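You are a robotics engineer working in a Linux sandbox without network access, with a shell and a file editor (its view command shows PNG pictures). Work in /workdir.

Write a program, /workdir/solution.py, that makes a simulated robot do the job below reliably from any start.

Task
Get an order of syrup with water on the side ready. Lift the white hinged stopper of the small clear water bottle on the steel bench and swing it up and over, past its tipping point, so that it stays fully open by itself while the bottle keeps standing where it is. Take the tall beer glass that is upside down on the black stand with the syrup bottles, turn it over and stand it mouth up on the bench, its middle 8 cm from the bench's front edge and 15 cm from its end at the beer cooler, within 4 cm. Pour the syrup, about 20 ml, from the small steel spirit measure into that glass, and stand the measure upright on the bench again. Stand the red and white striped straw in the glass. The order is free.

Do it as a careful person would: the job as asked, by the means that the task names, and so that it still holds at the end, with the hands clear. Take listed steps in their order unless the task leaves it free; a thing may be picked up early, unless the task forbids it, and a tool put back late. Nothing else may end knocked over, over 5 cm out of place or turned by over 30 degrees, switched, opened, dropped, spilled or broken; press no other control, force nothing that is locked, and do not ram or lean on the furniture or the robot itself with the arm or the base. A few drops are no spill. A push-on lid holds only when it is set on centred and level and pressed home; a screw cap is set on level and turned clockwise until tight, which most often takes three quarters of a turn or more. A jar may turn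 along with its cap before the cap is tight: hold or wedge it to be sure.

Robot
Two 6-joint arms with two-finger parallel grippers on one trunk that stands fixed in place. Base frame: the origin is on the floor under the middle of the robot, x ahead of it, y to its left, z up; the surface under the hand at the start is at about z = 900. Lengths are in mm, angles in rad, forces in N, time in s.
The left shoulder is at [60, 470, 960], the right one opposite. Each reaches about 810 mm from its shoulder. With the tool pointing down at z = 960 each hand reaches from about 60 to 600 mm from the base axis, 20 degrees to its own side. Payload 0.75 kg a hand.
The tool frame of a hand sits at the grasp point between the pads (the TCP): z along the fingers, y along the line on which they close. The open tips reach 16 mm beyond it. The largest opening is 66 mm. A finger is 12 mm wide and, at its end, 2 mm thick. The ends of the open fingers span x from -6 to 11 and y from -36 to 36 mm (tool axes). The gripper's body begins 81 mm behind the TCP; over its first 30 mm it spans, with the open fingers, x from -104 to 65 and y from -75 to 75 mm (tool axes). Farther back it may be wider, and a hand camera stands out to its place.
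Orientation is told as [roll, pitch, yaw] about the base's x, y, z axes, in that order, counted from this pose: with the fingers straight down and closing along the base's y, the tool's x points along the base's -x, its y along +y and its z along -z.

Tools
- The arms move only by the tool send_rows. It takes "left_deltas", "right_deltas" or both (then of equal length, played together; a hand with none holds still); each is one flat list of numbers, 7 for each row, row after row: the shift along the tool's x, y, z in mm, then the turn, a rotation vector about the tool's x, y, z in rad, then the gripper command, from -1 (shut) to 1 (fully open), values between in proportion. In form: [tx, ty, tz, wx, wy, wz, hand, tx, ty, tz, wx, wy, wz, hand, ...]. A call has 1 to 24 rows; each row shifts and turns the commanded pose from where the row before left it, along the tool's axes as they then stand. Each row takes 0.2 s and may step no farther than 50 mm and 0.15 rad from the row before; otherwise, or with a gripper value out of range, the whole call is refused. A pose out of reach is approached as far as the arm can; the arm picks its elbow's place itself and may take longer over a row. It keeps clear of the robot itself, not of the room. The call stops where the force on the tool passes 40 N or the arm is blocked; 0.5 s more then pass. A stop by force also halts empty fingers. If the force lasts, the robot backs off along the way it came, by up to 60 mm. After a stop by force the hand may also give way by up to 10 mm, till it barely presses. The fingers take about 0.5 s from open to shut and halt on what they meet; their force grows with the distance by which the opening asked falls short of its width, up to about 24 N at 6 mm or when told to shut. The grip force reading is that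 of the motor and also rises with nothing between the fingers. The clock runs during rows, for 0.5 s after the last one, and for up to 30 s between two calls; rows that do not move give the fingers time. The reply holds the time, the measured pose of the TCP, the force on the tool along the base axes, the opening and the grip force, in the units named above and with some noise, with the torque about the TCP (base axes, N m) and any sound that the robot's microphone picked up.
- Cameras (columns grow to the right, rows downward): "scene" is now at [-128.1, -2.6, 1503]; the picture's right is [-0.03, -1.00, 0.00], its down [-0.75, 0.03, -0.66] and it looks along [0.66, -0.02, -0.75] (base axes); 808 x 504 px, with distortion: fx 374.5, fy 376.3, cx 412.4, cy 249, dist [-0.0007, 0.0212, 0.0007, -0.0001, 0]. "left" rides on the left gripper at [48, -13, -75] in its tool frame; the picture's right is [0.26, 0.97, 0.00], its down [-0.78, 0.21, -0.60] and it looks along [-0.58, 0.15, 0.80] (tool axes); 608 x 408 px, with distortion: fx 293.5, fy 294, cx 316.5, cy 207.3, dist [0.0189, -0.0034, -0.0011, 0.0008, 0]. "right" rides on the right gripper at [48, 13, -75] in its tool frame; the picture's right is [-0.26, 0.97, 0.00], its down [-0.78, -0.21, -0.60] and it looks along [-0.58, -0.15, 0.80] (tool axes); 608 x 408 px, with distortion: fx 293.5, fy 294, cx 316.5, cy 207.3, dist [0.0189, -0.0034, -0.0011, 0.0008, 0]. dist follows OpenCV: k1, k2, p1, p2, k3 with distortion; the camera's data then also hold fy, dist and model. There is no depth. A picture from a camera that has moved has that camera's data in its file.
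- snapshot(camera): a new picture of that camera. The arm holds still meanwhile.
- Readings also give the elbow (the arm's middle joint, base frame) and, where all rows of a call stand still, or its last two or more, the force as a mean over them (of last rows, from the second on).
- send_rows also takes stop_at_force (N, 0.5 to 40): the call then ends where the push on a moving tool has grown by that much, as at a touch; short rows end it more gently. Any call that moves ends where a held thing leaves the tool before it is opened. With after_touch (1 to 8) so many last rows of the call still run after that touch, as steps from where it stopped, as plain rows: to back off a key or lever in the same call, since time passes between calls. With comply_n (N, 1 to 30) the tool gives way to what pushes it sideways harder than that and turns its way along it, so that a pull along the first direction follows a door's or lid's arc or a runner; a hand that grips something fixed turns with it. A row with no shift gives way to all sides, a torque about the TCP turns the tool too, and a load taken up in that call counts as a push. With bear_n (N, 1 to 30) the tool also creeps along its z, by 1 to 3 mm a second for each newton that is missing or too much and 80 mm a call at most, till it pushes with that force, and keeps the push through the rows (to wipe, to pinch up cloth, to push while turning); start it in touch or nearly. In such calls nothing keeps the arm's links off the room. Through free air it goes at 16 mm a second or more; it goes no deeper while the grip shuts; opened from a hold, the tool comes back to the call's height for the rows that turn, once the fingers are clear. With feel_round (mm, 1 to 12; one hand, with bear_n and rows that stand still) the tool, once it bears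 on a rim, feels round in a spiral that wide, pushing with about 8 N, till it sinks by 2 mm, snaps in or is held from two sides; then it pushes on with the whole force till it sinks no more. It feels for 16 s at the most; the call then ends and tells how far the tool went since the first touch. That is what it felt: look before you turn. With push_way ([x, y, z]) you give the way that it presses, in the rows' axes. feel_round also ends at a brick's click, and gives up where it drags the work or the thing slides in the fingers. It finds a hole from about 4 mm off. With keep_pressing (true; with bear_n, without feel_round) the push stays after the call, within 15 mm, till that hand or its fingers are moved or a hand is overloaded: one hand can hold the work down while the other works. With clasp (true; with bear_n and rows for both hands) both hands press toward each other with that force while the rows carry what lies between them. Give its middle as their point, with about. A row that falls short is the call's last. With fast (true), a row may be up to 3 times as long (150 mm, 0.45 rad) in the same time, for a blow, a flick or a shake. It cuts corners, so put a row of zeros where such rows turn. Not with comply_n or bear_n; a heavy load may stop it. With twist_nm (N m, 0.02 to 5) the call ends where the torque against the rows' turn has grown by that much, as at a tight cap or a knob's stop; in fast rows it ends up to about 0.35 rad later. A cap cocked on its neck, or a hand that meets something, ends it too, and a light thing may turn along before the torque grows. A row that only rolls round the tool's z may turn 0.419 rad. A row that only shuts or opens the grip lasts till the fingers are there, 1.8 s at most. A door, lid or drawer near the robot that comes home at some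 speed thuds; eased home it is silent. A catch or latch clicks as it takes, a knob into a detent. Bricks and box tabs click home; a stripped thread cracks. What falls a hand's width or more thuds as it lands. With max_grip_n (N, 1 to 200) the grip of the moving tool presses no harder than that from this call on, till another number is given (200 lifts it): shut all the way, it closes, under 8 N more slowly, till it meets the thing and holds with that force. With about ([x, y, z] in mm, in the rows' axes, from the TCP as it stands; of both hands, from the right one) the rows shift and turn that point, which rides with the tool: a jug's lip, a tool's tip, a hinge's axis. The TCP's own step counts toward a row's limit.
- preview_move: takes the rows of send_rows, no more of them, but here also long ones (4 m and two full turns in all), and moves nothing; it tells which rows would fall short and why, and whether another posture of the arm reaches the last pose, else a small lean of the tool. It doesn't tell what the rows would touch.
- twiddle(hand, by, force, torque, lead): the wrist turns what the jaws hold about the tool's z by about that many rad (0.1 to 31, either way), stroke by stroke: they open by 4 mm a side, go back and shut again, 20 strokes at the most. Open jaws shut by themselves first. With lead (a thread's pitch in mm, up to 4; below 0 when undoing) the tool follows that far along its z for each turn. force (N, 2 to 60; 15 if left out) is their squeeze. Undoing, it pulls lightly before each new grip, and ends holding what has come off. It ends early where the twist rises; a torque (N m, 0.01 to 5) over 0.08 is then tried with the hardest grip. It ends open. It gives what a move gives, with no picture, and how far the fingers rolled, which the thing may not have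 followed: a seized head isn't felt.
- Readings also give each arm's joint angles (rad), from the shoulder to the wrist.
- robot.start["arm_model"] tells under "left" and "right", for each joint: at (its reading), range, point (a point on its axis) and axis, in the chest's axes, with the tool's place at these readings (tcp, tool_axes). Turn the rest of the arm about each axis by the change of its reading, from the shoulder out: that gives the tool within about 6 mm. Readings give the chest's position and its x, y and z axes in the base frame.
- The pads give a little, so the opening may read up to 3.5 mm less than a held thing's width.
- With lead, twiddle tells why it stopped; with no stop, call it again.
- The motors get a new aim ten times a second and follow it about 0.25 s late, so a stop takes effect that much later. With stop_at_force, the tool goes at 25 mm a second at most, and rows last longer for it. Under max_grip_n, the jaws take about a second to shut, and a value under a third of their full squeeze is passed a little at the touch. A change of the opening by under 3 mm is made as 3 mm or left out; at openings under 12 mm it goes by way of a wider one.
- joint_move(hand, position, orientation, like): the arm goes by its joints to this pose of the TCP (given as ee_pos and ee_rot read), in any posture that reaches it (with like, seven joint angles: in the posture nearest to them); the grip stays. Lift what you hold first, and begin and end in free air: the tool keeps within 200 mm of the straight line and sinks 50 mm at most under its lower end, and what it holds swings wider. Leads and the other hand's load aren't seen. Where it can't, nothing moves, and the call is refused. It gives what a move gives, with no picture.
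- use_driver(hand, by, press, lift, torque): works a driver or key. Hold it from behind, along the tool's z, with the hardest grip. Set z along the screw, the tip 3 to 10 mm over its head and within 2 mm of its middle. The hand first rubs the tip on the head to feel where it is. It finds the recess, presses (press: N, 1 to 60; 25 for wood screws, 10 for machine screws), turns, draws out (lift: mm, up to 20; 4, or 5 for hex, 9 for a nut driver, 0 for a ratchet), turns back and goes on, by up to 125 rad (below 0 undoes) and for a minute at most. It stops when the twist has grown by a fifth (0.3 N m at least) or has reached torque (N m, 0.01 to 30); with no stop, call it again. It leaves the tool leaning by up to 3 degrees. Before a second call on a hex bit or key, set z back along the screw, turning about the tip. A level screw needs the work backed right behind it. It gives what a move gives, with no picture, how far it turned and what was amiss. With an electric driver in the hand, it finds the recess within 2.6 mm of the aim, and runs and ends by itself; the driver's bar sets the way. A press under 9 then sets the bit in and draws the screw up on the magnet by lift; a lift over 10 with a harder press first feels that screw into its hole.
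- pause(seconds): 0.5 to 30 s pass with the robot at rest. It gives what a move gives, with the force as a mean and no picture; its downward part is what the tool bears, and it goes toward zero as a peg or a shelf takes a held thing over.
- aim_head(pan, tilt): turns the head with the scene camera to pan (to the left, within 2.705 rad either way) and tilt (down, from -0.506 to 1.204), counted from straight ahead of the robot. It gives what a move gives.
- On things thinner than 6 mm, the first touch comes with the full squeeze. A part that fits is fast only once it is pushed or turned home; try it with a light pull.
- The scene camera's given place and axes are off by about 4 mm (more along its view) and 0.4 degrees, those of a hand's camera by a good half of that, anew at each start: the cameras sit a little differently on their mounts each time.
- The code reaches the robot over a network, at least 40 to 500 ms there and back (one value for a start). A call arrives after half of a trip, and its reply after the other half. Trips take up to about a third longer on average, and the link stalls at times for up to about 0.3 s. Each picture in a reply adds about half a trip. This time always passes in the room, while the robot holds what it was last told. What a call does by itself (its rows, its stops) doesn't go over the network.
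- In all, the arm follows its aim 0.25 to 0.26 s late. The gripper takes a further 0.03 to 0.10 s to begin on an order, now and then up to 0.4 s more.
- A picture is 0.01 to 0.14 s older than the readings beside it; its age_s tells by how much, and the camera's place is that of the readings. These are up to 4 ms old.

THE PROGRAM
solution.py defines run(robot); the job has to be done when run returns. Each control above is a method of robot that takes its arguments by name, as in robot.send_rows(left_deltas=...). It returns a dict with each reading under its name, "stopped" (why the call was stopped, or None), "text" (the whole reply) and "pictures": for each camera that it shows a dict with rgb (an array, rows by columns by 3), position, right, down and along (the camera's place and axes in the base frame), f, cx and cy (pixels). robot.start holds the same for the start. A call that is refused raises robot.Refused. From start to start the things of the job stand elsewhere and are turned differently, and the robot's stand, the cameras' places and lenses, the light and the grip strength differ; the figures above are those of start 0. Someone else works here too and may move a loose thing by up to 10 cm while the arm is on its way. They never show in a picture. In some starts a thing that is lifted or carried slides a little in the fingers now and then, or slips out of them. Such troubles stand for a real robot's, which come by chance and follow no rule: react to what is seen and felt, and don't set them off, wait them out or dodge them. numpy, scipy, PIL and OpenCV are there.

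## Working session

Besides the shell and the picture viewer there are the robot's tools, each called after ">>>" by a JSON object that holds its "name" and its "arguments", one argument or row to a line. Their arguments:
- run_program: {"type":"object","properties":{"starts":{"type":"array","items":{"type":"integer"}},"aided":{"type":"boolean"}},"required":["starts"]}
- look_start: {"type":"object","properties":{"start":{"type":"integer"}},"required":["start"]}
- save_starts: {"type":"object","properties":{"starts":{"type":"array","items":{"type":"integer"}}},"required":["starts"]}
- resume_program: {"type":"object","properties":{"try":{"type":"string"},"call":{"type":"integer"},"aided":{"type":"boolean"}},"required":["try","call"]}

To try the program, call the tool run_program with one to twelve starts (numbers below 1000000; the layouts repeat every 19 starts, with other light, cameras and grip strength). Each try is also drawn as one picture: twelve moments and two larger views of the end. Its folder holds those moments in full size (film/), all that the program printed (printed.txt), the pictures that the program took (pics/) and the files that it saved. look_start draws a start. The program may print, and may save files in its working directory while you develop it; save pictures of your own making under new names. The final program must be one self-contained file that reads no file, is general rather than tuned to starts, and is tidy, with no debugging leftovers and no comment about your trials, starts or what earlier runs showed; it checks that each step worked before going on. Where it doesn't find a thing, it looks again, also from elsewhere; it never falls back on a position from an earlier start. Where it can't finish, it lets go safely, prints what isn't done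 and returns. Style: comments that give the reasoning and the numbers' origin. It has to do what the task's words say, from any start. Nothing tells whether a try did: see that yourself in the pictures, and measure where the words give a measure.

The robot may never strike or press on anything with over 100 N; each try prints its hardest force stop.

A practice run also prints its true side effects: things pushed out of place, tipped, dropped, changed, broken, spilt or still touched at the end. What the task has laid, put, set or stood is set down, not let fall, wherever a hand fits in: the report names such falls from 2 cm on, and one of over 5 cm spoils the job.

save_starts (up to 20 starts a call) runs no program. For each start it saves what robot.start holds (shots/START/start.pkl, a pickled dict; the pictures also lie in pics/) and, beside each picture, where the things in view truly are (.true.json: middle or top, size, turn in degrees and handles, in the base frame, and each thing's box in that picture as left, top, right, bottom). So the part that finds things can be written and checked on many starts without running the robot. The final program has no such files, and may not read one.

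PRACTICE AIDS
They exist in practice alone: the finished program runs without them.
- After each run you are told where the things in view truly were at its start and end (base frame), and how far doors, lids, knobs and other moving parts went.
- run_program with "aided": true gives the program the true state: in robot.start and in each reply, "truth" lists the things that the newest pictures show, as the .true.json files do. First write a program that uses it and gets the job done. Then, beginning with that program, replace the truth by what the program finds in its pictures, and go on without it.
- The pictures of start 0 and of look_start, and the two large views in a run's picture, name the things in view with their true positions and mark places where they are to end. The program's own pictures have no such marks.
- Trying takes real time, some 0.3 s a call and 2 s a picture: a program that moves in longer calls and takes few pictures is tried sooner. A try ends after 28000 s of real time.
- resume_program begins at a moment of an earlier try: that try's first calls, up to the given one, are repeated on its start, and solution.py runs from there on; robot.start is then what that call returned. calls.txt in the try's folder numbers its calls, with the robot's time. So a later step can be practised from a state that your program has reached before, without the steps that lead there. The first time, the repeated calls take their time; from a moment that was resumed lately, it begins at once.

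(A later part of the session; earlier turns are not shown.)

>>> {"name": "run_program", "arguments": {
  "starts": [174],
  "aided": true
}}

```text
start 174: the program ran to its end; ended at 395 s after 183 calls; force stops 0; side effects: none; picture: runs/029_start174/film.png
truly, at the start (base frame, mm): swing stopper middle [498.0, 30.0, 1143.0], turned to 0.0 degrees (shut 0.0, open 125.0); tall beer glass middle [588.0, 501.0, 979.0], turned 75.0 degrees; steel work bench top [670.0, -410.0, 900.0], turned -90.0 degrees; spirit measure middle [535.0, 261.0, 944.0], turned -91.0 degrees; paper straw middle [431.0, -44.0, 903.0], turned -7.0 degrees; black steel stand middle [784.0, 670.0, 450.0], turned -90.0 degrees; water flow lever middle [485.0, 613.0, 1274.0], turned to 80.0 degrees (shut 0.0, open 90.0); faceted tumbler middle [446.0, 651.0, 1021.0], turned -80.0 degrees; chilled water tap handle middle [453.0, 648.0, 1339.0], turned to 0.0 degrees (shut 0.0, open 48.0); paper towel middle [469.0, 688.0, 971.0], its own corners [[396.0, 825.0, 973.0], [396.0, 569.0, 947.0], [542.0, 562.0, 950.0], [542.0, 825.0, 974.0]], 96% lying open; drip tray grid middle [469.0, 701.0, 970.0], turned -90.0 degrees; syrup bottle cap middle [666.0, 481.0, 1206.0], turned -48.0 degrees; peach syrup bottle middle [666.0, 481.0, 1058.0], turned -48.0 degrees; bar spoon middle [585.0, -310.0, 904.0], turned -90.0 degrees; braided beer hose middle [452.0, 562.0, 768.0]; card reader cancel key middle [605.0, 256.0, 925.0], slid to -0.0 (shut 0.0, open 2.0)
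truly, at the end (base frame, mm): swing stopper middle [477.0, 32.0, 1088.0], turned to 125.0 degrees (shut 0.0, open 125.0); tall beer glass middle [387.0, 185.0, 979.0], turned 1.0 degrees; spirit measure middle [495.0, 251.0, 944.0], turned -102.0 degrees; paper straw middle [382.0, 175.0, 1010.0], turned 47.0 degrees; black steel stand middle [784.0, 670.0, 450.0], turned -90.0 degrees; small water bottle middle [504.0, 31.0, 1023.0], turned -94.0 degrees; syrup bottle cap middle [666.0, 481.0, 1206.0], turned -48.0 degrees; card reader cancel key middle [605.0, 256.0, 925.0], slid to -0.0 (shut 0.0, open 2.0); card reader zero key middle [607.0, 240.0, 925.0], slid to -0.0 (shut 0.0, open 2.0); card reader seven key middle [621.0, 258.0, 928.0], slid to -0.0 (shut 0.0, open 2.0); chilled water tap handle middle [453.0, 648.0, 1339.0], turned to 0.0 degrees (shut 0.0, open 48.0); card reader enter key middle [609.0, 223.0, 925.0], slid to -0.0 (shut 0.0, open 2.0); card reader eight key middle [623.0, 242.0, 928.0], slid to -0.0 (shut 0.0, open 2.0); peach syrup bottle middle [666.0, 481.0, 1058.0], turned -48.0 degrees; faceted tumbler middle [446.0, 651.0, 1021.0], turned -80.0 degrees; card reader four key middle [637.0, 261.0, 931.0], slid to -0.0 (shut 0.0, open 2.0)
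truly, parts that move: swing stopper turns from 0 (shut) to 125 (open) degrees: 0 at the start, 0 to 125 on the way, 125 at the end; water flow lever turns from 0 (shut) to 90 (open) degrees: 80 at the start, 80 to 80 on the way, 80 at the end; chilled water tap handle turns from 0 (shut) to 48 (open) degrees: 0 at the start, 0 to 0 on the way, 0 at the end; card reader cancel key slides from 0 (shut) to 2 (open) mm: -0 at the start, -0 to -0 on the way, -0 at the end; beer tap handle turns from 0 (shut) to 48 (open) degrees: 0 at the start, 0 to 0 on the way, 0 at the end; card reader zero key slides from 0 (shut) to 2 (open) mm: -0 at the start, -0 to -0 on the way, -0 at the end; card reader enter key slides from 0 (shut) to 2 (open) mm: -0 at the start, -0 to -0 on the way, -0 at the end; card reader seven key slides from 0 (shut) to 2 (open) mm: -0 at the start, -0 to -0 on the way, -0 at the end
The order is ready.
```

```bash
cd /workdir; ls; ls runs | tail -30; cat runs/029_start174/dbg.txt | head -100; cat runs/028_start174/printed.txt
```

```text
dev
pics
runs
shots
solution.py
start0
tab.py
026_start149
026_start150
026_start151
026_start152
026_start153
027_start154
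027_start155
027_start156
027_start157
027_start158
027_start159
027_start160
027_start161
027_start162
027_start163
027_start164
027_start165
028_start166
028_start167
028_start168
028_start169
028_start170
028_start171
028_start172
028_start173
028_start174
028_start175
028_start176
028_start177
029_start174
map [316. 327. 900.] [ 501.9   23.1 1109. ] [-0.99  0.14  0.  ] [539.4 250.4 900. ] [ 593.   487.4 1058. ]
      travel left 1 30.0 need 30
      match left 56 64 432
      travel left 1 30.0 need 30
      match left 76 78 495
      travel left 1 30.0 need 30
      match left 20 23 231
      match left 20 22 229
      match left 23 28 250
      match left 20 22 234
      match left 27 30 263
      match left 21 27 250
      match left 22 27 251
      match left 27 30 263
      match left 20 22 229
      travel left 1 30.0 need 30
      match left 33 43 275
      travel left 1 30.0 need 30
      match left 62 63 289
      travel left 1 30.0 need 30
      match left 86 116 474
      travel right 1 30.0 need 30
      match right 82 83 192
      travel right 1 30.0 need 30
      match right 74 86 364
      travel right 1 30.0 need 30
      match right 125 136 310
      travel right 1 30.0 need 30
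      match right 212 220 381
      travel right 1 30.0 need 30
      match right 53 55 136
map [317. 332. 900.] [ 506.2   24.7 1109. ] [-1.   -0.07  0.  ] [542.6 256.1 900. ] [ 595.5  495.  1058. ]
      travel left 1 30.0 need 30
      travel right 1 30.0 need 30
   see stopper 0.7
   see measure 0.48
   see straw 0.92
   state 0.0 [ 505.9   25.9 1109. ] [-1.   -0.07  0.  ] [543.4 255.7 900. ] [ 595.5  495.  1058. ] False (array([436.29, -47.04, 903.  ]), array([-0.99,  0.13,  0.  ])) False False set()
saved at call 36
STEP open_stopper 92.1
   plan push the stopper merit 26.0
   plan hold the bottle merit 30.0
      travel left 1 30.0 need 30
      travel right 1 30.0 need 17
   hinge [-0.4  1.1  0. ] 0.76
   hinge [0. 0. 0.] 0.81
      travel left 1 30.0 need 27
      travel right 1 30.0 need 21
   see stopper 0.68
   see measure 0.49
   see straw 0.92
   state 128.0 [ 508.5   31.5 1109. ] [-1.   -0.07  0.  ] [543.  256.1 900. ] [ 595.5  495.  1058. ] False (array([436.23, -46.75, 903.  ]), array([-0.99,  0.13,  0.  ])) False False set()
saved at call 64
STEP stand_glass 155.8
   freedom 19.57871195346104
      travel left 1 30.0 need 30
   first look [1.9 0.4 0. ] 0.57
   plan take the glass merit 5.0
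   glass yaw 59.99999999999999
      travel left 1 30.0 need 13
      spot glass [([-1.0, -2.0, -1.0], 0.59), ([-8.0, 56.0, 2.0], 0.27), ([30.0, 38.0, 4.0], 0.25), ([-73.0, -56.0, 1.0], 0.23)]
   took glass 49.0 [ 0.83 -0.96  1.57]
      travel left 1 30.0 need 17
      travel left 1 30.0 need 30
      in hand glass [12.    0.52  5.51 -0.69] 0.44 0.07
   plan stand the glass on the bench merit 21.9
   stand at [  80. -150.    0.] 14.999999999999998
      in hand glass [ 2.29  0.27  0.67 -3.28] 0.32 0.29
   touch 0.0 1.11 [-0.41  0.55  1.11] [1.3, -0.2, 3.4]
   touch 4.0 0.58 [ 0.04 -0.42 -3.42] [-2.4, 11.6, 3.1]
   touch 8.0 0.85 [ 0.05 -0.57 -7.15] [0.9, -2.7, 3.7]
   touch 12.0 4.94 [ 0.17 -0.75 -7.06] [-1.9, 6.2, 8.2]
      in hand glass [-0.06  0.27  0.19 -0.18] 0.34 0.34
   down True [  76.52 -151.     -6.46] 2.9683518122015777
      travel left 2 30.0 need 13
   see stopper 0.69
   see measure 0.46
   see glass 0.28
   see straw 0.88
   state 126.0 [ 508.5   31.5 1109. ] [-1.   -0.07  0.  ] [543.  255.7 900. ] [394.5 182.2 900. ] True (array([438.16, -46.28, 903.  ]), array([-0.99,  0.13,  0.  ])) False False set()
   shade -0.01 standing straw 0.09
saved at call 102
STEP pour_syrup 233.1
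   plan take the measure merit 19.6
      travel left 3 30.0 need 29
      spot measure [([-1.0, 3.0, -0.0], 0.4), ([-6.0, -1.0, -0.0], 0.26), ([-6.0, -1.0, -0.0], 0.26), ([-6.0, -1.0, -0.0], 0.26)]
      spot measure [([-0.0, 2.0, -0.0], 0.37), ([-5.0, 32.0, -2.0], 0.21), ([15.0, 14.0, 2.0], 0.19), ([-20.0, 45.0, 3.0], 0.18)]
   took measure 20.9 [-2.32 -0.78  1.16]
      in hand measure [-1.3   0.79  1.23  0.12] 0.29 0.04
   plan pour merit 13.9
   pour -50 -45
   check glass [-0.4 -0.3  0. ] 0.31 0.31
      in hand measure [-0.14  0.74 -0.26  2.47] 0.32 0.19
      in hand measure [ 0.01  0.61  0.02 -1.  ] 0.32 0.28
      in hand measure [0.16 0.75 0.   1.27] 0.33 0.22
   plan stand the measure on the bench merit 21.1
   stand at [185. -85.   0.] -59.99999999999999
      in hand measure [0.13 0.82 0.02 1.69] 0.33 0.17
   touch 0.0 1.55 [ 0.08 -0.13  1.55] [2.3, 0.3, 5.1]
   touch 4.0 4.4 [ 1.4  -0.72  0.4 ] [0.3, 0.0, 9.4]
Breaking off stand_glass: there is no clear way to take the glass.
Breaking off stand_glass: there is no clear way to take the glass.
Breaking off stand_glass: there is no clear way to take the glass.
Breaking off stand_glass: there is no clear way to take the glass.
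Breaking off stand_glass: there is no clear way to take the glass.
Not done: the glass stands mouth up in its place; the syrup is in the glass; the straw stands in the glass.
```

```bash
cd /workdir/dev; wc -l parts/*; cat parts/a_base.py parts/c_calib.py
```

```text
  146 parts/a_base.py
  328 parts/b_arm.py
  165 parts/c_calib.py
   23 parts/d_find.py
  180 parts/d_round.py
   69 parts/d_stopper.py
   93 parts/d_straw.py
  124 parts/e_room.py
   30 parts/e_room_eyes.py
  282 parts/f_job.py
   67 parts/g_stopper.py
   71 parts/h_glass.py
  120 parts/i_syrup.py
  113 parts/j_straw.py
   82 parts/k_run.py
 1893 total
"""Gets an order of syrup with water on the side ready. Lengths are in mm, in the base frame.

The arms' readings are off by degrees, so arms and cameras are first calibrated on the scratches
of the bench. Then the program repeats: look at everything with the hands clear, and do the first
thing that isn't so yet. The left hand holds the bottle while the right one swings the stopper;
the left hand turns the glass over and pours; either hand stands the straw in the glass.
"""
import copy
import warnings
from collections import Counter
from contextlib import suppress
from itertools import product

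import cv2
import numpy as np
from scipy.ndimage import maximum_filter, uniform_filter1d
from scipy.optimize import least_squares, minimize
from scipy.spatial.distance import cdist
from scipy.spatial.transform import Rotation

TOP = 900.0                                # height of the bench and of the black stand
EY, UP = np.eye(3)[1:]
EX = np.eye(3)[0]  #D
FINGERS_DOWN = np.diag([-1.0, 1.0, -1.0])  # the tool's axes at roll = pitch = yaw = 0
FULL_GAP = 66.0                            # the fingers' largest opening


# --- Geometry and pictures -----------------------------------------------------------------

class Trouble(Exception):
    """A step can't go on as planned."""


def unit(v):
    return v / np.linalg.norm(v, axis=-1, keepdims=True)


def cross(a, b):
    """Cross products along the last axis; several times faster than numpy's for short lists."""
    return a[..., [1, 2, 0]] * b[..., [2, 0, 1]] - a[..., [2, 0, 1]] * b[..., [1, 2, 0]]


def turn(vector):
    """Rotation matrix of a rotation vector."""
    return cv2.Rodrigues(np.array(vector, float))[0]


def turn_of(matrix):
    return Rotation.from_matrix(matrix).as_rotvec()


def squared(matrix):
    """The rotation nearest to a matrix of rounded axes."""
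    u, _, vt = np.linalg.svd(matrix)
    return u @ vt


def heading(yaw):
    return np.array([np.cos(np.radians(yaw)), np.sin(np.radians(yaw)), 0.0])


def aim(yaw, down, roll=0.0):
    """Tool axes for fingers that point toward yaw and so far down (degrees).

    At roll 0 the jaws close level and the hand's camera is underneath; at 180 it is on top.
    """
    yaw, down, roll = np.radians([yaw, down - 90.0, roll])
    return turn(yaw * UP) @ turn(down * EY) @ FINGERS_DOWN @ turn(roll * UP)


def level(yaw, axis, lean=0.0):
    """Tool axes toward yaw that stand a held thing upright, or lean its foot forward by so many degrees."""
    return aim(yaw, np.degrees(np.arctan2(-axis[2], abs(axis[0]))) - lean, 180 * (axis[0] > 0))


def yaw_of(way):
    return np.degrees(np.arctan2(way[1], way[0]))


def back(pose, distance):
    """A pose, which is the TCP's place and the tool's axes, drawn back along its fingers."""
    return pose[0] - distance * pose[1][:, 2], pose[1]


def raised(pose, height):
    return pose[0] + height * UP, pose[1]


def angle_between(a, b):
    return np.degrees(np.arccos(np.clip(unit(a) @ unit(b), -1.0, 1.0)))


class View:
    """A picture with its camera. The calibration keeps place and axes up to date."""

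    def __init__(self, name, picture):
        self.name, self.rgb = name, np.asarray(picture["rgb"])
        self.told_place = np.array(picture["position"], float)
        self.told_axes = squared(np.array([picture[k] for k in ("right", "down", "along")], float).T)
        self.place, self.axes = self.told_place, self.told_axes
        self.focal = np.array([picture["f"], picture.get("fy", picture["f"])], float)
        self.centre = np.array([picture["cx"], picture["cy"]], float)
        self.dist = np.array(picture.get("dist", np.zeros(5)), float)
        # On a log scale, contrasts don't depend on the brightness of the light.
        self.grey = np.log(cv2.cvtColor(self.rgb, cv2.COLOR_RGB2GRAY).astype(np.float32) + 10)
        self.free = np.ones(self.grey.shape, np.uint8)  # 0 where the robot hides the room
        self.free[:3] = self.free[-3:] = self.free[:, :3] = self.free[:, -3:] = 0
        self.joints, self.fields = None, {}

    def pixels(self, points):
        local = (np.asarray(points, float) - self.place) @ self.axes
        depth = np.maximum(local[..., 2], 1e-3)
        x, y = np.clip(local[..., 0] / depth, -2, 2), np.clip(local[..., 1] / depth, -2, 2)
        k1, k2, p1, p2, k3 = self.dist
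        r = x * x + y * y
        gain = 1 + r * (k1 + r * (k2 + r * k3))
        return np.stack([x * gain + 2 * p1 * x * y + p2 * (r + 2 * x * x),
                         y * gain + 2 * p2 * x * y + p1 * (r + 2 * y * y)], -1) * self.focal + self.centre

    def sample(self, image, points):
        """Values of an image of this view at a grid of points in the room."""
        uv = self.pixels(points).astype(np.float32)
        return cv2.remap(image, uv[..., 0], uv[..., 1], cv2.INTER_LINEAR)

    def hide(self, points, margin=4):
        """Marks the outline of a convex part of the robot as hiding the room."""
        points = points[(points - self.place) @ self.axes[:, 2] > 3]
        if len(points) >= 3:
            hull = cv2.convexHull(np.rint(self.pixels(points)).astype(np.int32))
            cv2.fillConvexPoly(self.free, hull, 0)
            cv2.polylines(self.free, [hull], True, 0, 2 * margin + 1)


def at_height(place, rays, z):
    """Where rays from a place meet the level z."""
    return place + rays * ((z - place[..., 2]) / rays[..., 2])[..., None]


def level_grid(x0, x1, y0, y1, step, z=TOP):
    x, y = np.meshgrid(np.arange(x0, x1, step), np.arange(y0, y1, step), indexing="ij")
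    return np.stack([x, y, np.full(x.shape, z)], -1)


def around(place, reach):
    """Places 3 mm apart on the level of this one."""
    return place + level_grid(-reach, reach + 1, -reach, reach + 1, 3.0, 0.0).reshape(-1, 3)

# --- Calibration ---------------------------------------------------------------------------

CELL = 1.5  # mm a pixel in the views of the bench from above


def scratches(view, grid, reach, corner):
    """The fine texture of the bench as seen from above, and where it can be seen."""
    seen = (view.sample(view.free, grid) > 0) & (np.linalg.norm(grid - view.place, axis=-1) < reach)
    seen &= (grid[..., 0] > corner[0] + 6) & (grid[..., 1] < corner[1] - 2)  # the gleam of the edges wanders
    seen = cv2.erode(seen.astype(np.uint8), np.ones((7, 7), np.uint8))
    grey = view.sample(view.grey, grid)
    # Scratches are 2 mm wide and 2 % brighter than the steel; stronger edges mustn't outweigh them.
    fine = cv2.GaussianBlur(grey, (0, 0), 1.0) - cv2.GaussianBlur(grey, (0, 0), 3.5)
    return np.tanh(fine / 0.02) * seen, seen


class Calibration:
    """Finds the joints' offsets and the cameras' mounts by matching the bench's scratches.

    The readings are off by degrees, but by constant joint offsets. A scratch that the scene
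    camera and a hand's camera both see must lie at one place on the bench, and a few pictures
    from unlike postures then fix all offsets and mounts to about a millimetre.
    """

    # Expected size of each unknown, from the task's figures: the scene camera's shift and turn,
    # then for each arm its errors and its camera's shift and turn.
    ARM_SPREAD = np.r_[[0.012] * 3, [0.06] * 3, [1.5] * 3, [0.006] * 2, [0.012, 0.02, 0.06, 0.06]]
    SPREAD = np.r_[4, 4, 10, [0.007] * 3, np.tile(np.r_[ARM_SPREAD, 2, 2, 5, [0.004] * 3], 2)]

    def __init__(self, arms, scene, corner):
        self.arms, self.scene, self.corner = arms, scene, corner
        self.values, self.matches = np.zeros(len(self.SPREAD)), []

    def share(self, name, values):
        return values[6:27] if name == "left" else values[27:]

    def camera(self, view, values):
        if view.name == "scene":
            return view.told_place + view.told_axes @ values[:3], view.told_axes @ turn(values[3:6])
        arm, own = self.arms[view.name], self.share(view.name, values)
        tcp, tool = arm.chain(view.joints + own[:6], own[:15])[:2]
        return tcp + tool @ (arm.mount_place + arm.mount_axes @ own[15:18]), tool @ arm.mount_axes @ turn(own[18:])

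    def correct(self, view):
        view.place, view.axes = self.camera(view, self.values)
        return view

    def _compare(self, view, grid, reference, search, half=16):
        """For patches of 5 cm, their likeness to the scene picture at each shift."""
        # Beyond three camera heights the bench is seen at too flat an angle.
        texture, seen = scratches(view, grid, 3.2 * (view.place[2] - TOP), self.corner)
        points, likeness, edge = [], [], half + search
        for i in range(edge, grid.shape[0] - edge, half):
            for j in range(edge, grid.shape[1] - edge, half):
                if reference[i, j] != 0 and seen[i - half:i + half + 1, j - half:j + half + 1].mean() > 0.75:
                    points.append(grid[i, j])
                    likeness.append(cv2.matchTemplate(
                        reference[i - edge:i + edge + 1, j - edge:j + edge + 1],
                        texture[i - half:i + half + 1, j - half:j + half + 1], cv2.TM_CCOEFF_NORMED))
        return np.array(points), np.array(likeness)

    def _guesses(self, view, grid, reference, search=40):
        """Turns of the hand to try: none, then those up to 8 degrees that most patches agree on.

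        They are about the wrist, since its joints have the largest offsets.
        """
        yield view.place, view.axes
        points, likeness = self._compare(view, grid, reference, search)
        if len(points) < 12:
            return
        likeness = np.maximum(maximum_filter(likeness, (1, 5, 5)), 0) ** 2
        pick = np.linspace(0, len(points) - 1, min(len(points), 120)).astype(int)
        steps = np.radians(np.arange(-8.4, 8.5, 0.7))
        turns = np.stack(np.meshgrid(steps, steps, steps), -1).reshape(-1, 3)
        spins = Rotation.from_rotvec(turns).as_matrix()
        wrist = self.arms[view.name].chain(view.joints)[2][4]
        places = wrist + spins @ (view.place - wrist)
        rays = np.einsum("tij,pj->tpi", spins, points[pick] - view.place)
        shifts = at_height(places[:, None], rays, TOP) - points[pick]
        cells = np.rint(shifts[..., :2] / CELL).astype(int) + search
        inside = ((cells >= 0) & (cells <= 2 * search)).all(-1)
        cells = np.clip(cells, 0, 2 * search)
        votes = (likeness[pick, cells[..., 0], cells[..., 1]] * inside).sum(1)
        for _ in range(8):
            best = votes.argmax()
            yield places[best], spins[best] @ view.axes
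            votes[np.median(np.linalg.norm(shifts - shifts[best], axis=-1), axis=1) < 9] = 0

    def _peaks(self, view, grid, reference, search):
        """Rays of the view, the scene picture's points that they match, and each match's weights."""
        rays, targets, weights = [], [], []
        patches = list(zip(*self._compare(view, grid, reference, search)))
        for point, likeness in patches:
            i, j = np.unravel_index(likeness.argmax(), likeness.shape)
            if likeness[i, j] < 0.4 or min(i, j) == 0 or max(i, j) == 2 * search:
                continue
            m = likeness[i - 1:i + 2, j - 1:j + 2]
            mixed = (m[0, 2] + m[2, 0] - m[0, 0] - m[2, 2]) / 4
            bend = np.array([[2 * m[1, 1] - m[0, 1] - m[2, 1], mixed], [mixed, 2 * m[1, 1] - m[1, 0] - m[1, 2]]])
            sharpness, directions = np.linalg.eigh(bend)  # a lone scratch tells nothing along itself
            if sharpness[0] > 0.005:
                fine = np.clip(np.linalg.solve(bend, [m[2, 1] - m[0, 1], m[1, 2] - m[1, 0]]) / 2, -1, 1)
                rays.append(view.axes.T @ (point - view.place))
                targets.append(point + np.r_[(np.array([i, j]) - search + fine) * CELL, 0])
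                weights.append((directions * np.sqrt(sharpness / 0.15)).T * m[1, 1])
        return np.array(rays), np.array(targets), np.array(weights), len(patches)

    @staticmethod
    def _misses(place, axes, rays, targets, weights):
        return np.einsum("pij,pj->pi", weights, (at_height(place, rays @ axes.T, TOP) - targets)[:, :2])

    def _match(self, view, guess, grid, reference):
        """The matches that agree on one pose of the camera, starting from a guess; None if too few do."""
        moved = copy.copy(view)
        moved.place, moved.axes = guess
        for search in (8, 8, 6, 3):
            rays, targets, weights, patches = self._peaks(moved, grid, reference, search)
            if len(rays) < 12:
                return None
            fit = least_squares(  # matches are good to 0.4 mm; the camera's place is known to 15
                lambda v: np.r_[self._misses(moved.place + v[3:], turn(v[:3]) @ moved.axes, rays, targets,
                                             weights).ravel() / 0.4, (moved.place + v[3:] - view.place) / 15],
                np.zeros(6), loss="cauchy", x_scale=[0.01] * 3 + [3.0] * 3, max_nfev=30)
            moved.place, moved.axes = moved.place + fit.x[3:], turn(fit.x[:3]) @ moved.axes
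        good = np.linalg.norm(self._misses(moved.place, moved.axes, rays, targets, weights), axis=1) < 0.8
        print('      match', view.name, good.sum(), len(good), patches)  #D
        # At the right pose a quarter of all patches agree; a wrong one may still fit a twentieth.
        if good.sum() < max(20, 0.11 * patches, 0.6 * len(good)):
            return None
        return view, rays[good], (targets[good] - self.scene.place) @ self.scene.axes, weights[good]

    def add(self, view):
        """Takes a hand's picture into the calibration, if it shows enough of the bench."""
        x, y = self.corner[:2]
        grid = level_grid(x - 80, x + 560, y - 1150, y + 80, CELL)
        reference = scratches(self.scene, grid, 1300, self.corner)[0]
        for guess in self._guesses(self.correct(view), grid, reference):
            match = self._match(view, guess, grid, reference)
            if match:
                self.matches.append(match)
                self._adjust()
                return True
        return False

    def count(self, name):
        return sum(view.name == name for view, *_ in self.matches)

    def _adjust(self):
        def residuals(values):
            place, axes = self.camera(self.scene, values)
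            parts = [values / self.SPREAD]
            for view, rays, scene_rays, weights in self.matches:
                targets = at_height(place, scene_rays @ axes.T, TOP)
                misses = self._misses(*self.camera(view, values), rays, targets, weights).ravel()
                # A picture's matches share their errors, so it counts as 20 of them at most.
                # The soft limit at 1 mm keeps a falsely matched picture from winning.
                parts.append(misses / (1 + misses ** 2) ** 0.25 / 0.4 / np.sqrt(max(1, len(rays) / 20)))
            return np.concatenate(parts)

        self.values = least_squares(residuals, self.values, x_scale=self.SPREAD, max_nfev=15, ftol=1e-4).x
        self.correct(self.scene)
        for name, arm in self.arms.items():
            arm.errors = self.share(name, self.values)[:15].copy()
```

```bash
cd /workdir/dev; cat parts/d_find.py parts/e_room.py parts/e_room_eyes.py parts/f_job.py
```

```text
# --- Finding things ------------------------------------------------------------------------

def strong_peaks(values):
    return np.flatnonzero((values >= 0.4 * values.max()) & (values == maximum_filter(values, 15)))


def find_corner(scene):
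    """The bench's front corner at the cooler, from its two edges as seen from above."""
    grid = level_grid(120, 800, -500, 560, 1.0)
    xs, ys = grid[:, 0, 0], grid[0, :, 1]
    grey = cv2.GaussianBlur(scene.sample(scene.grey, grid), (0, 0), 1.5)
    # Coming from the right, the end is the first long step from light steel to dark. Medians
    # along an edge ignore whatever stands on it or crosses it.
    step = np.median(-np.gradient(grey, axis=1)[(xs > 380) & (xs < 650)], axis=0) * (ys > 50)
    end = strong_peaks(step)[0]
    # The front edge gleams. The drawers' edges below it run the same way, but seem nearer.
    profile = np.median(grey[:, max(0, end - 420):end - 10], axis=1)
    ridge = (2 * profile - np.roll(profile, 6) - np.roll(profile, -6)) * ((xs > 130) & (xs < 520))
    front = strong_peaks(ridge)[-1]
    if step[end] < 0.02 or ridge[front] < 0.06:
        return None
    return np.array([xs[front], ys[end], TOP])


# --- Keeping clear -------------------------------------------------------------------------

# Space that the arms stay out of, measured in pictures from the bench's front corner at the
# cooler: boxes as (x range, y range, z range), and round things as (x, y, radius, height).
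BOXES = {
    "bench": ((0, 720), (-1500, 0), (-900, 0)),
    "stand": ((228, 720), (82, 580), (-900, 0)),
    "hoses": ((-60, 230), (130, 580), (-900, -36)),
    "cooler": ((237, 720), (197, 580), (0, 900)),
    "drip tray": ((82, 255), (220, 490), (20, 78)),
    "taps": ((110, 255), (255, 480), (300, 600)),
    "syrup bottles": ((360, 720), (100, 185), (0, 322)),
    "card reader": ((280, 480), (-150, -55), (0, 62)),
    "back row": ((400, 720), (-1500, -60), (0, 260)),
    "utensils": ((255, 400), (-1500, -480), (0, 35)),
}
POSTS = {
    "syrup bottle": (356, 141, 39, 322),
    "tumbler on the tray": (136, 311, 45, 175),
    "first tumbler": (330, -220, 43, 100),
    "second tumbler": (330, -320, 43, 100),
    "third tumbler": (330, -420, 43, 100),
}
TRUNK = ((-400, 170), (-700, 700), (0, 840))  # the robot's platform, in the base frame


class Room:
    """Boxes, upright cylinders and the lying straw; the arms keep clear of them and of each other."""

    def __init__(self, corner, arms):
        self.arms, self.posts, self.straw = arms, {}, None
        self.boxes = {name: np.array(box, float) + corner[:, None] for name, box in BOXES.items()}
        self.boxes["trunk"] = np.array(TRUNK, float)
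        for name, (x, y, radius, height) in POSTS.items():
            self.put(name, corner + [x, y, 0], radius, height)

    def put(self, name, place, radius, top, bottom=0.0):
        self.posts[name] = place[:2], radius, TOP + bottom, TOP + top

    def having(self, *post):
        """The room as it would be with a round thing there."""
        room = copy.copy(self)
        room.posts = dict(self.posts)
        room.put(*post)
        return room

    def gaps(self, arm, path, gap, skip=(), **options):
        """Each obstacle's least distance from the arm and its load along a path of joints."""
        balls = np.vstack([arm.balls(joints, gap, **options) for joints in path])
        centres, radii, gaps = balls[:, :3], balls[:, 3], {}
        skip = (*skip, arm.thing.name) if arm.thing else skip
        for name, box in self.boxes.items():
            if name not in skip:
                gaps[name] = outside(np.maximum(box[:, 0] - centres, centres - box[:, 1]), radii)
        for name, (place, radius, bottom, top) in self.posts.items():
            if name not in skip:
                across = np.linalg.norm(centres[:, :2] - place, axis=1) - radius
                gaps[name] = outside(np.c_[across, np.maximum(bottom - centres[:, 2], centres[:, 2] - top)], radii)
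        if self.straw and "straw" not in skip:  # 10 in radius, or it would pass between the balls
            middle, way = self.straw
            nearest = middle + np.clip((centres - middle) @ way, -STRAW.height / 2, STRAW.height / 2)[:, None] * way
            gaps["straw"] = float(np.min(np.linalg.norm(centres - nearest, axis=1) - radii)) - 10
        for other in self.arms.values():
            if other is not arm and "other arm" not in skip:
                hull = other.hull()
                gaps["other arm"] = float(np.min(cdist(centres, hull[:, :3]) - hull[:, 3] - radii[:, None]))
        return gaps

    def clearance(self, *arguments, **options):
        return min(self.gaps(*arguments, **options).values())

    def _is_free(self, arm, start, goal, needs):
        count = int(np.max(np.abs(goal - start) / [0.04, 0.04, 0.05, 0.1, 0.08, 0.15])) + 2
        path = start + (goal - start) * np.linspace(0, 1, count)[:, None]
        return all(gap >= needs[name] for first in range(min(4, count))
                   for name, gap in self.gaps(arm, path[first::4], arm.gap).items())

    def travel(self, arm, goal):
        """Takes the arm to these joints, by way of one or two other postures if it has to."""
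        start, dice, ways = arm.joints, np.random.default_rng(0), [[goal]]
        for spread in np.linspace(0.1, 1.0, 400):
            detour = np.array([0, -0.5, -0.3, 0, 0, 0]) * spread  # back and up is where the room is free
            shares = [[0.5], [0.0], [1.0], [0.0, 1.0], [0.2, 0.8]][dice.integers(5)]
            ways.append([start + (goal - start) * share + detour
                         + spread * dice.normal(0, [0.3, 0.3, 0.4, 0.5, 0.5, 0.4]) for share in shares] + [goal])
        ends = self.gaps(arm, [start, goal], arm.gap)
        # 30 mm covers the arm's trailing at speed; less has to do where the way's ends have less.
        for most in (30.0, 12.0):
            needs = {name: min(most, gap - 0.15 * abs(gap) - 1) for name, gap in ends.items()}
            for way in ways:
                if arm.slack(way) > 0.005 and all(abs(joints[0]) < 2 for joints in way) and all(
                        self._is_free(arm, a, b, needs) for a, b in zip([start] + way, way)):
                    print('      travel', arm.side, len(way), most, 'need %.0f' % min(needs.values()))  #D
                    for joints in way:
                        arm.swing(joints)
                    return
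        raise Trouble(f"the {arm.side} arm has no clear way")

    def rate(self, arm, poses, gap, skip=(), near=None, **options):
        """How well the arm passes straight through poses, and its joints on the way.

        The merit is the clearance in mm, up to 30, less something for a nearly straight wrist and
        for a joint that has no range left for corrections. Without near, both bends are tried.
        """
        dense = poses[:1]
        for start, goal in zip(poses, poses[1:]):
            dense += between(start, goal, np.linspace(0, 1, int(span(start, goal, 20, 0.2)) + 2)[1:])
        best = -np.inf, None
        for first in arm.postures(*poses[0]) if near is None else [near]:
            path = arm.track(dense, first)
            if path:
                bends = np.array(path)[:, 4]
                merit = min(30.0, self.clearance(arm, path, gap, skip, **options))
                merit -= 40 * max(0.0, 0.4 - np.abs(bends).min()) + 2 * (bends[0] < 0)
                merit -= 150 * max(0.0, 0.12 - arm.slack(path))
                best = max(best, (merit, path), key=lambda pair: pair[0])
        return best


def outside(excess, radii):
    """The least signed distance of balls from a shape, given their excess along its axes."""
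    return float(np.min(np.linalg.norm(np.maximum(excess, 0), axis=1) + np.minimum(excess.max(1), 0) - radii))


class Eyes:
    """Takes pictures, places their cameras and marks what the robot itself hides in them."""

    def __init__(self, robot, arms):
        self.robot, self.arms, self.calibration = robot, arms, None

    def take(self, name):
        view = View(name, self.robot.snapshot(camera=name)["pictures"][name])
        if name != "scene":
            # The arm may have crept since its last reading; the picture's own data are newer.
            arm, tool = self.arms[name], view.told_axes @ self.arms[name].mount_axes.T
            view.joints = arm.ideal.solve(view.told_place - tool @ arm.mount_place, tool, arm.reading)
            if view.joints is not None:
                arm.reading = view.joints
            view.joints = arm.reading
        if self.calibration:
            self.calibration.correct(view)
        # To a hand's camera the other arm is mostly behind what it looks at, so it isn't marked.
        for arm in self.arms.values() if name == "scene" else [self.arms[name]]:
            tcp, tool, joints, _ = arm.chain(arm.joints)
            for side in (-1, 1):
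                view.hide(tcp + finger_points(arm.gap, side) @ tool.T)
            if name == "scene":
                view.hide(tcp + HAND_POINTS @ tool.T)
                cube = block_points([(-40, 40)] * 3)  # the links are up to 80 thick
                for a, b in zip([joints[1], joints[2], joints[4]], [joints[2], joints[4], tcp - 140 * tool[:, 2]]):
                    view.hide(np.vstack([a + cube, b + cube]))
        return view


# --- The job -------------------------------------------------------------------------------

# Poses for calibrating, as (place from the bench's corner, yaw, down, roll): they all show the
# bare front of the bench, and between them every joint swings by a radian or so.
SURVEY = {
    "left": [((-80, -20, 210), -70, 40, -75), ((130, -30, 260), -100, 40, -105), ((100, -110, 200), -100, 40, -15),
             ((0, -150, 220), -50, 75, 60), ((-10, -120, 230), -20, 80, 0), ((-70, -180, 230), -40, 20, 165)],
    "right": [((20, -730, 170), 40, 30, -135), ((130, -560, 260), 100, 20, 105), ((60, -520, 200), 30, 85, 0),
              ((-20, -460, 220), -20, 50, 0), ((-60, -420, 170), 40, 40, -75)],
}
# Where an idle hand waits: clear of the work, with its camera overlooking it.
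LOOKOUT = {"left": ((60, -10, 280), -70, 68, 0), "right": ((-5, -460, 245), 68, 48, 0)}
# Further places to look down on while something doesn't show.
SEARCH = [("left", (130, -130, 60)), ("right", (110, -400, 40)), ("left", (220, -220, 60))]
BOTTLE = ("bottle", "neck", "stopper")
# Scores from which a match counts as a sighting: between what the things score and their look-alikes.
SIGHTED = {"stopper": 0.42, "measure": 0.3, "glass": 0.27, "straw": 0.4}
MOVED = 14.0  # a thing that is this far from where it was expected has been moved; less is corrected


def pick_best(options, need, what):
    """Of options that begin with their merit, the best without it."""
    merit, *rest = max(options, key=lambda option: option[0], default=(-np.inf,))
    print('   plan', what, 'merit %.1f' % merit)  #D
    if merit < need:
        raise Trouble(f"there is no clear way to {what}")
    return rest


class Job:
    """The arms, the cameras and the room, and what is known of the things."""

    def __init__(self, robot):
        self.robot = robot
        self.arms = {side: Arm(robot, side) for side in ("left", "right")}
        self.left, self.right = self.arms["left"], self.arms["right"]
        self.eyes = Eyes(robot, self.arms)
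        self.corner = self.room = None
        self.hinge, self.swing, self.opening = None, None, 0.0  # the stopper; its opening is in degrees
        self.measure = self.glass = self.straw = None  # the feet of the first two; the straw's middle and direction
        self.glass_taken = self.glass_up = self.poured = self.syrup_in = self.straw_in = False
        self.unseen = set(SIGHTED)

    def survey(self):
        """Finds the bench, and calibrates the arms and the cameras on it."""
        for pan, tilt in ((0.1, 0.8), (0.0, 0.9), (0.2, 0.7)):
            self.robot.aim_head(pan=pan, tilt=tilt)
            views = self.look("scene")
            self.corner = find_corner(views[0])
            if self.corner is not None:
                break
        else:
            raise Trouble("the bench's corner doesn't show")
        self.map_room(views, 15)  # a margin for what isn't calibrated yet
        self.eyes.calibration = calibration = Calibration(self.arms, views[0], self.corner)
        for side, arm in self.arms.items():
            arm.jump(arm.joints)
            for shift in ((0, 0, 0), (-20, -25, -15)):
                for place, *angles in SURVEY[side]:
                    postures = [j for j in arm.postures(self.corner + place + shift, aim(*angles)) if j[4] > 0.3]
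                    if postures and self.room.clearance(arm, postures[:1], FULL_GAP) > 10:
                        self.room.travel(arm, postures[0])
                        views += self.look(side)
                        calibration.add(views[-1])
                if calibration.count(side) >= 4:
                    break
            else:
                raise Trouble(f"the {side} hand's pictures don't match the bench")
        corner = find_corner(views[0])
        self.corner = self.corner if corner is None else corner
        self.map_room([calibration.correct(view) for view in views], 0)

    def map_room(self, views, margin):
        """Enters the likeliest places of the tall things as obstacles; they are confirmed before use."""
        self.room = Room(self.corner, self.arms)
        self.hinge = find_hinge(views, self.bench_places(HINGE_HEIGHT))[0]
        self.swing = find_swing(views, self.hinge)
        self.measure = MEASURE.find(views, self.bench_places())[0]
        self.glass = GLASS.find(views[:1], self.stand_places(), -UP)[0]
        print('map', self.corner, self.hinge, self.swing, self.measure, self.glass)  #D
        self.mark(margin)

    def mark(self, margin=0):
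        """Enters the loose things in the room. The bottle's sizes are measured in pictures."""
        self.room.put("bottle", self.hinge, 35 + margin, 165)
        self.room.put("neck", self.hinge, 24 + margin, 266)
        dome = self.hinge + DOME * swung(self.swing, self.opening) @ UP
        self.room.put("stopper", dome, 20, dome[2] - TOP + 20, dome[2] - TOP - 20)
        self.room.put("measure", self.measure, 21 + margin, MEASURE.height)
        self.room.put("glass", self.glass, *((45, 215) if self.straw_in else (30 + margin, GLASS.height)))
        self.room.straw = self.straw

    def bench_places(self, height=0.0):
        """The part of the bench that the arms can reach."""
        return self.corner + level_grid(10, 380, -650, -10, 3.0, height).reshape(-1, 3)

    def stand_places(self):
        """The free part of the black stand, at the height of the upturned glass's foot."""
        return self.corner + level_grid(235, 340, 85, 190, 3.0, GLASS.height).reshape(-1, 3)

    def glass_places(self):
        """Where the glass can stand: not in the bottle, which looks like it, nor among the tumblers."""
        places = self.bench_places()
        from_bottle = np.linalg.norm((places - self.hinge)[:, :2], axis=1)
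        return places[(places[:, 0] < self.corner[0] + 260) & (from_bottle > 55)]

    def look(self, *cameras):
        return [self.eyes.take(name) for name in cameras]

    def reach(self, arm, place, tool):
        """Takes the hand to a pose in free air."""
        merit, path = self.room.rate(arm, [(place, tool)], arm.gap)
        if merit < 3:
            raise Trouble(f"the {arm.side} arm can't get to {np.round(place)}")
        if np.abs(path[0] - arm.joints).max() > 0.05:
            self.room.travel(arm, path[0])

    def point_camera(self, arm, target, distance, yaws, tilts):
        """Brings a hand's camera to look at a place. Tilts are pairs of down and roll."""
        options = []
        for rank, yaw in enumerate(yaws):
            for down, roll in tilts:
                tool = aim(yaw, down, roll)
                # The picture is clear of the fingers 18 degrees off their direction.
                place = target - tool @ (arm.mount_place + distance * unit(np.array([-0.33, 0.0, 1.0])))
                merit, path = self.room.rate(arm, [(place, tool)], arm.gap)
                if path:
                    options.append((merit - 2 * rank - np.abs(path[0] - arm.joints).max(), path[0]))
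        self.room.travel(arm, *pick_best(options, 5, f"look at {np.round(target)}"))

    def park(self):
        for arm in (self.left, self.right, self.left):  # one may be in the other's way at first
            with suppress(Trouble):
                place, *angles = LOOKOUT[arm.side]
                self.reach(arm, self.corner + place, aim(*angles))

    def inspect(self):
        """Finds out how everything stands, with the hands clear of it."""
        self.park()
        views = self.look("scene", "left", "right")
        self.locate(views)
        for side, place in SEARCH:
            if self.unseen:
                arm, target = self.arms[side], self.corner + place
                with suppress(Trouble):
                    self.point_camera(arm, target, 260, yaw_of(target - arm.model_points[1]) + np.array([0, 25, -25]),
                                      [(75, 0), (40, 180)])
                    views += self.look(side)
                    self.locate(views)
                self.park()

    def locate(self, views):
        """Finds the things in these pictures. One that doesn't show keeps its place as an obstacle."""
        self.unseen = set()

        def sighted(name, score):
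            print('   see', name, round(score, 2))  #D
            if score < SIGHTED[name]:
                self.unseen.add(name)
            return name not in self.unseen

        hinges = self.bench_places(HINGE_HEIGHT)
        opening, hinge, score = find_stopper(views, hinges, self.hinge, self.swing, self.opening)
        if sighted("stopper", score):
            if opening == 0 and np.linalg.norm(hinge - self.hinge) > MOVED:
                self.swing = find_swing(views, hinge)
            self.opening, self.hinge = opening, hinge
        foot, score = MEASURE.find(views, self.bench_places())
        if sighted("measure", score):
            self.measure = foot
        if self.glass_taken:
            foot, score = GLASS.find(views, self.glass_places())
            self.glass_up = sighted("glass", score)
            self.glass = foot if self.glass_up else self.glass
        self.syrup_in = self.glass_up and syrup_shade(views[0], self.glass) > 0.4  # bare glass has about 0
        self.straw_in = self.glass_up and find_standing_straw(views, self.glass)[2] >= SIGHTED["straw"]
        middle, way, score = find_lying_straw(views, self.corner)
        self.straw = (middle, way) if not self.straw_in and sighted("straw", score) else None
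        print('   state', self.opening, self.hinge, self.swing, self.measure, self.glass, self.glass_up, self.straw, self.straw_in, self.syrup_in, self.unseen)  #D
        if self.glass_up: print('   shade %.2f standing straw %.2f' % (syrup_shade(views[0], self.glass), find_standing_straw(views, self.glass)[2]))  #D
        self.mark()

    def check_bottle(self, views):
        """Someone may have moved it by up to 10 cm while the arms were on their way."""
        hinge, score = find_hinge(views, around(self.hinge, 120), swung(self.swing, self.opening) @ UP)
        print('   hinge', hinge - self.hinge, round(score, 2))  #D
        if score < SIGHTED["stopper"] or np.linalg.norm(hinge - self.hinge) > MOVED:
            raise Trouble("the bottle isn't where it was")
        self.hinge = hinge

    def check_glass(self, views):
        """A hand hides part of the glass now, so another place has to fit clearly better to count."""
        foot, score = GLASS.find(views, self.glass_places())
        print('   check glass', foot - self.glass, round(score, 2), round(GLASS.find(views, around(self.glass, 3))[1], 2))  #D
        if np.linalg.norm(foot - self.glass) > 8 and score > GLASS.find(views, around(self.glass, 3))[1] + 0.04:
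            raise Trouble("the glass isn't where it was")

    def regard(self, arm):
        """Sees how the held thing lies in the fingers; tells whether it has slid since the last time."""
        view, = self.look(arm.side)
        foot, axis = arm.foot, arm.axis
        arm.hold(arm.thing, *arm.thing.in_hand(view, *arm.held(), arm.pose()[1]))
        return np.linalg.norm(arm.foot - foot) > 4 or angle_between(arm.axis, axis) > 4


def pick_up(job, arm, thing, foot, axis, tool):
    """Takes a standing thing from where the hand waits before it, and lifts it a little."""
    arm.set_gap(thing.opening)
    arm.go(*back(thing.grasp(foot, axis, tool), 55), speed=50)
    seen = thing.spot(job.look(arm.side)[0], foot, axis)
    if np.linalg.norm(seen - foot) > MOVED:
        raise Trouble(f"the {thing.name} isn't where it was")
    grasp = thing.grasp(seen, axis, tool)
    arm.line(*back(grasp, 25), 35)
    arm.go(*grasp, speed=25, within=2.5)
    arm.take(thing, seen, axis)
    print('   took', thing.name, arm.gap, tool.T @ (arm.pose()[0] - grasp[0]))  #D
    arm.line(*raised(arm.pose(), 25), 40)


def withdrawn(pose):
    """Where the open fingers are clear of what they held; never downward, where the robot's platform is."""
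    place, tool = back(pose, 70)
    return np.r_[place[:2], max(place[2], pose[0][2] + 10)], tool


def standing_ways(job, arm, place, yaw, drop, lean):
    """Ways to hold the thing so high over this place, as (merit, poses to pass, the last pose)."""
    room, now, tool = job.room, arm.pose(), level(yaw, arm.axis, lean)
    pose = place + drop * UP - tool @ arm.foot, tool
    for height in (30, 180):  # between the other things, or over the glass
        over = raised(pose, height)
        way = [raised(now, max(0.0, over[0][2] - now[0][2])), over, raised(pose, 30)]
        merit, path = room.rate(arm, [now, *way, pose], arm.gap, ("bench",), arm.joints)
        if merit > 0 and room.gaps(arm, path[-1:], FULL_GAP, load=NO_LOAD)["bench"] > 4:
            leaving = room.rate(arm, [pose, withdrawn(pose)], FULL_GAP, ("bench",), path[-1], load=NO_LOAD)[0]
            yield min(merit, leaving) - height / 90 - angle_between(now[1][:, 1], tool[:, 1]) / 30, way, pose


def plan_standing(job, arm, places, yaws):
    """The way to stand the held thing at one of the places, the earlier the better.

    If it has slid so far that the hand would meet the bench first, it has to lean a little, which
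    raises the wrist, or even to drop the last bit.
    """
    options = [(-np.inf,)]
    for drop, lean in ((0, 0), (2, -7), (10, -7), (18, -7), (30, -7)):
        for rank, place in enumerate(places):
            options += [(merit - rank / 2, way, pose, drop)
                        for yaw in yaws for merit, way, pose in standing_ways(job, arm, place, yaw, drop, lean)]
            best = max(option[0] for option in options)
            if best >= 14:
                break
        if best >= -2:
            break
    return pick_best(options, -2, f"stand the {arm.thing.name} on the bench")


def put_down(job, arm, places, yaws):
    """Stands the held thing on the bench and draws the hand back; returns where it stands."""
    job.regard(arm)
    for tries_left in range(4, -1, -1):
        way, last, drop = plan_standing(job, arm, places, yaws)
        print('   stand at', last[0] + last[1] @ arm.foot - job.corner, yaw_of(last[1][:, 2]))  #D
        for pose in way:
            if np.linalg.norm(pose[0] - arm.pose()[0]) > 8:
                arm.line(*pose, 80)
        if job.regard(arm) and tries_left:
            continue
        felt = arm.touch_down(*last, 20)
        job.regard(arm)
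        foot, axis = arm.held()
        print('   down', felt, foot - job.corner, angle_between(axis, UP))  #D
        # It would topple from 20 degrees on; the foot's height shows no better than to 10.
        if felt and angle_between(axis, UP) < 10 and foot[2] < TOP + drop + 10 or not tries_left:
            break
        arm.line(*raised(arm.pose(), 30), 40)
    arm.release()
    arm.line(*withdrawn(arm.pose()), 60)
    return np.r_[foot[:2], TOP]
```

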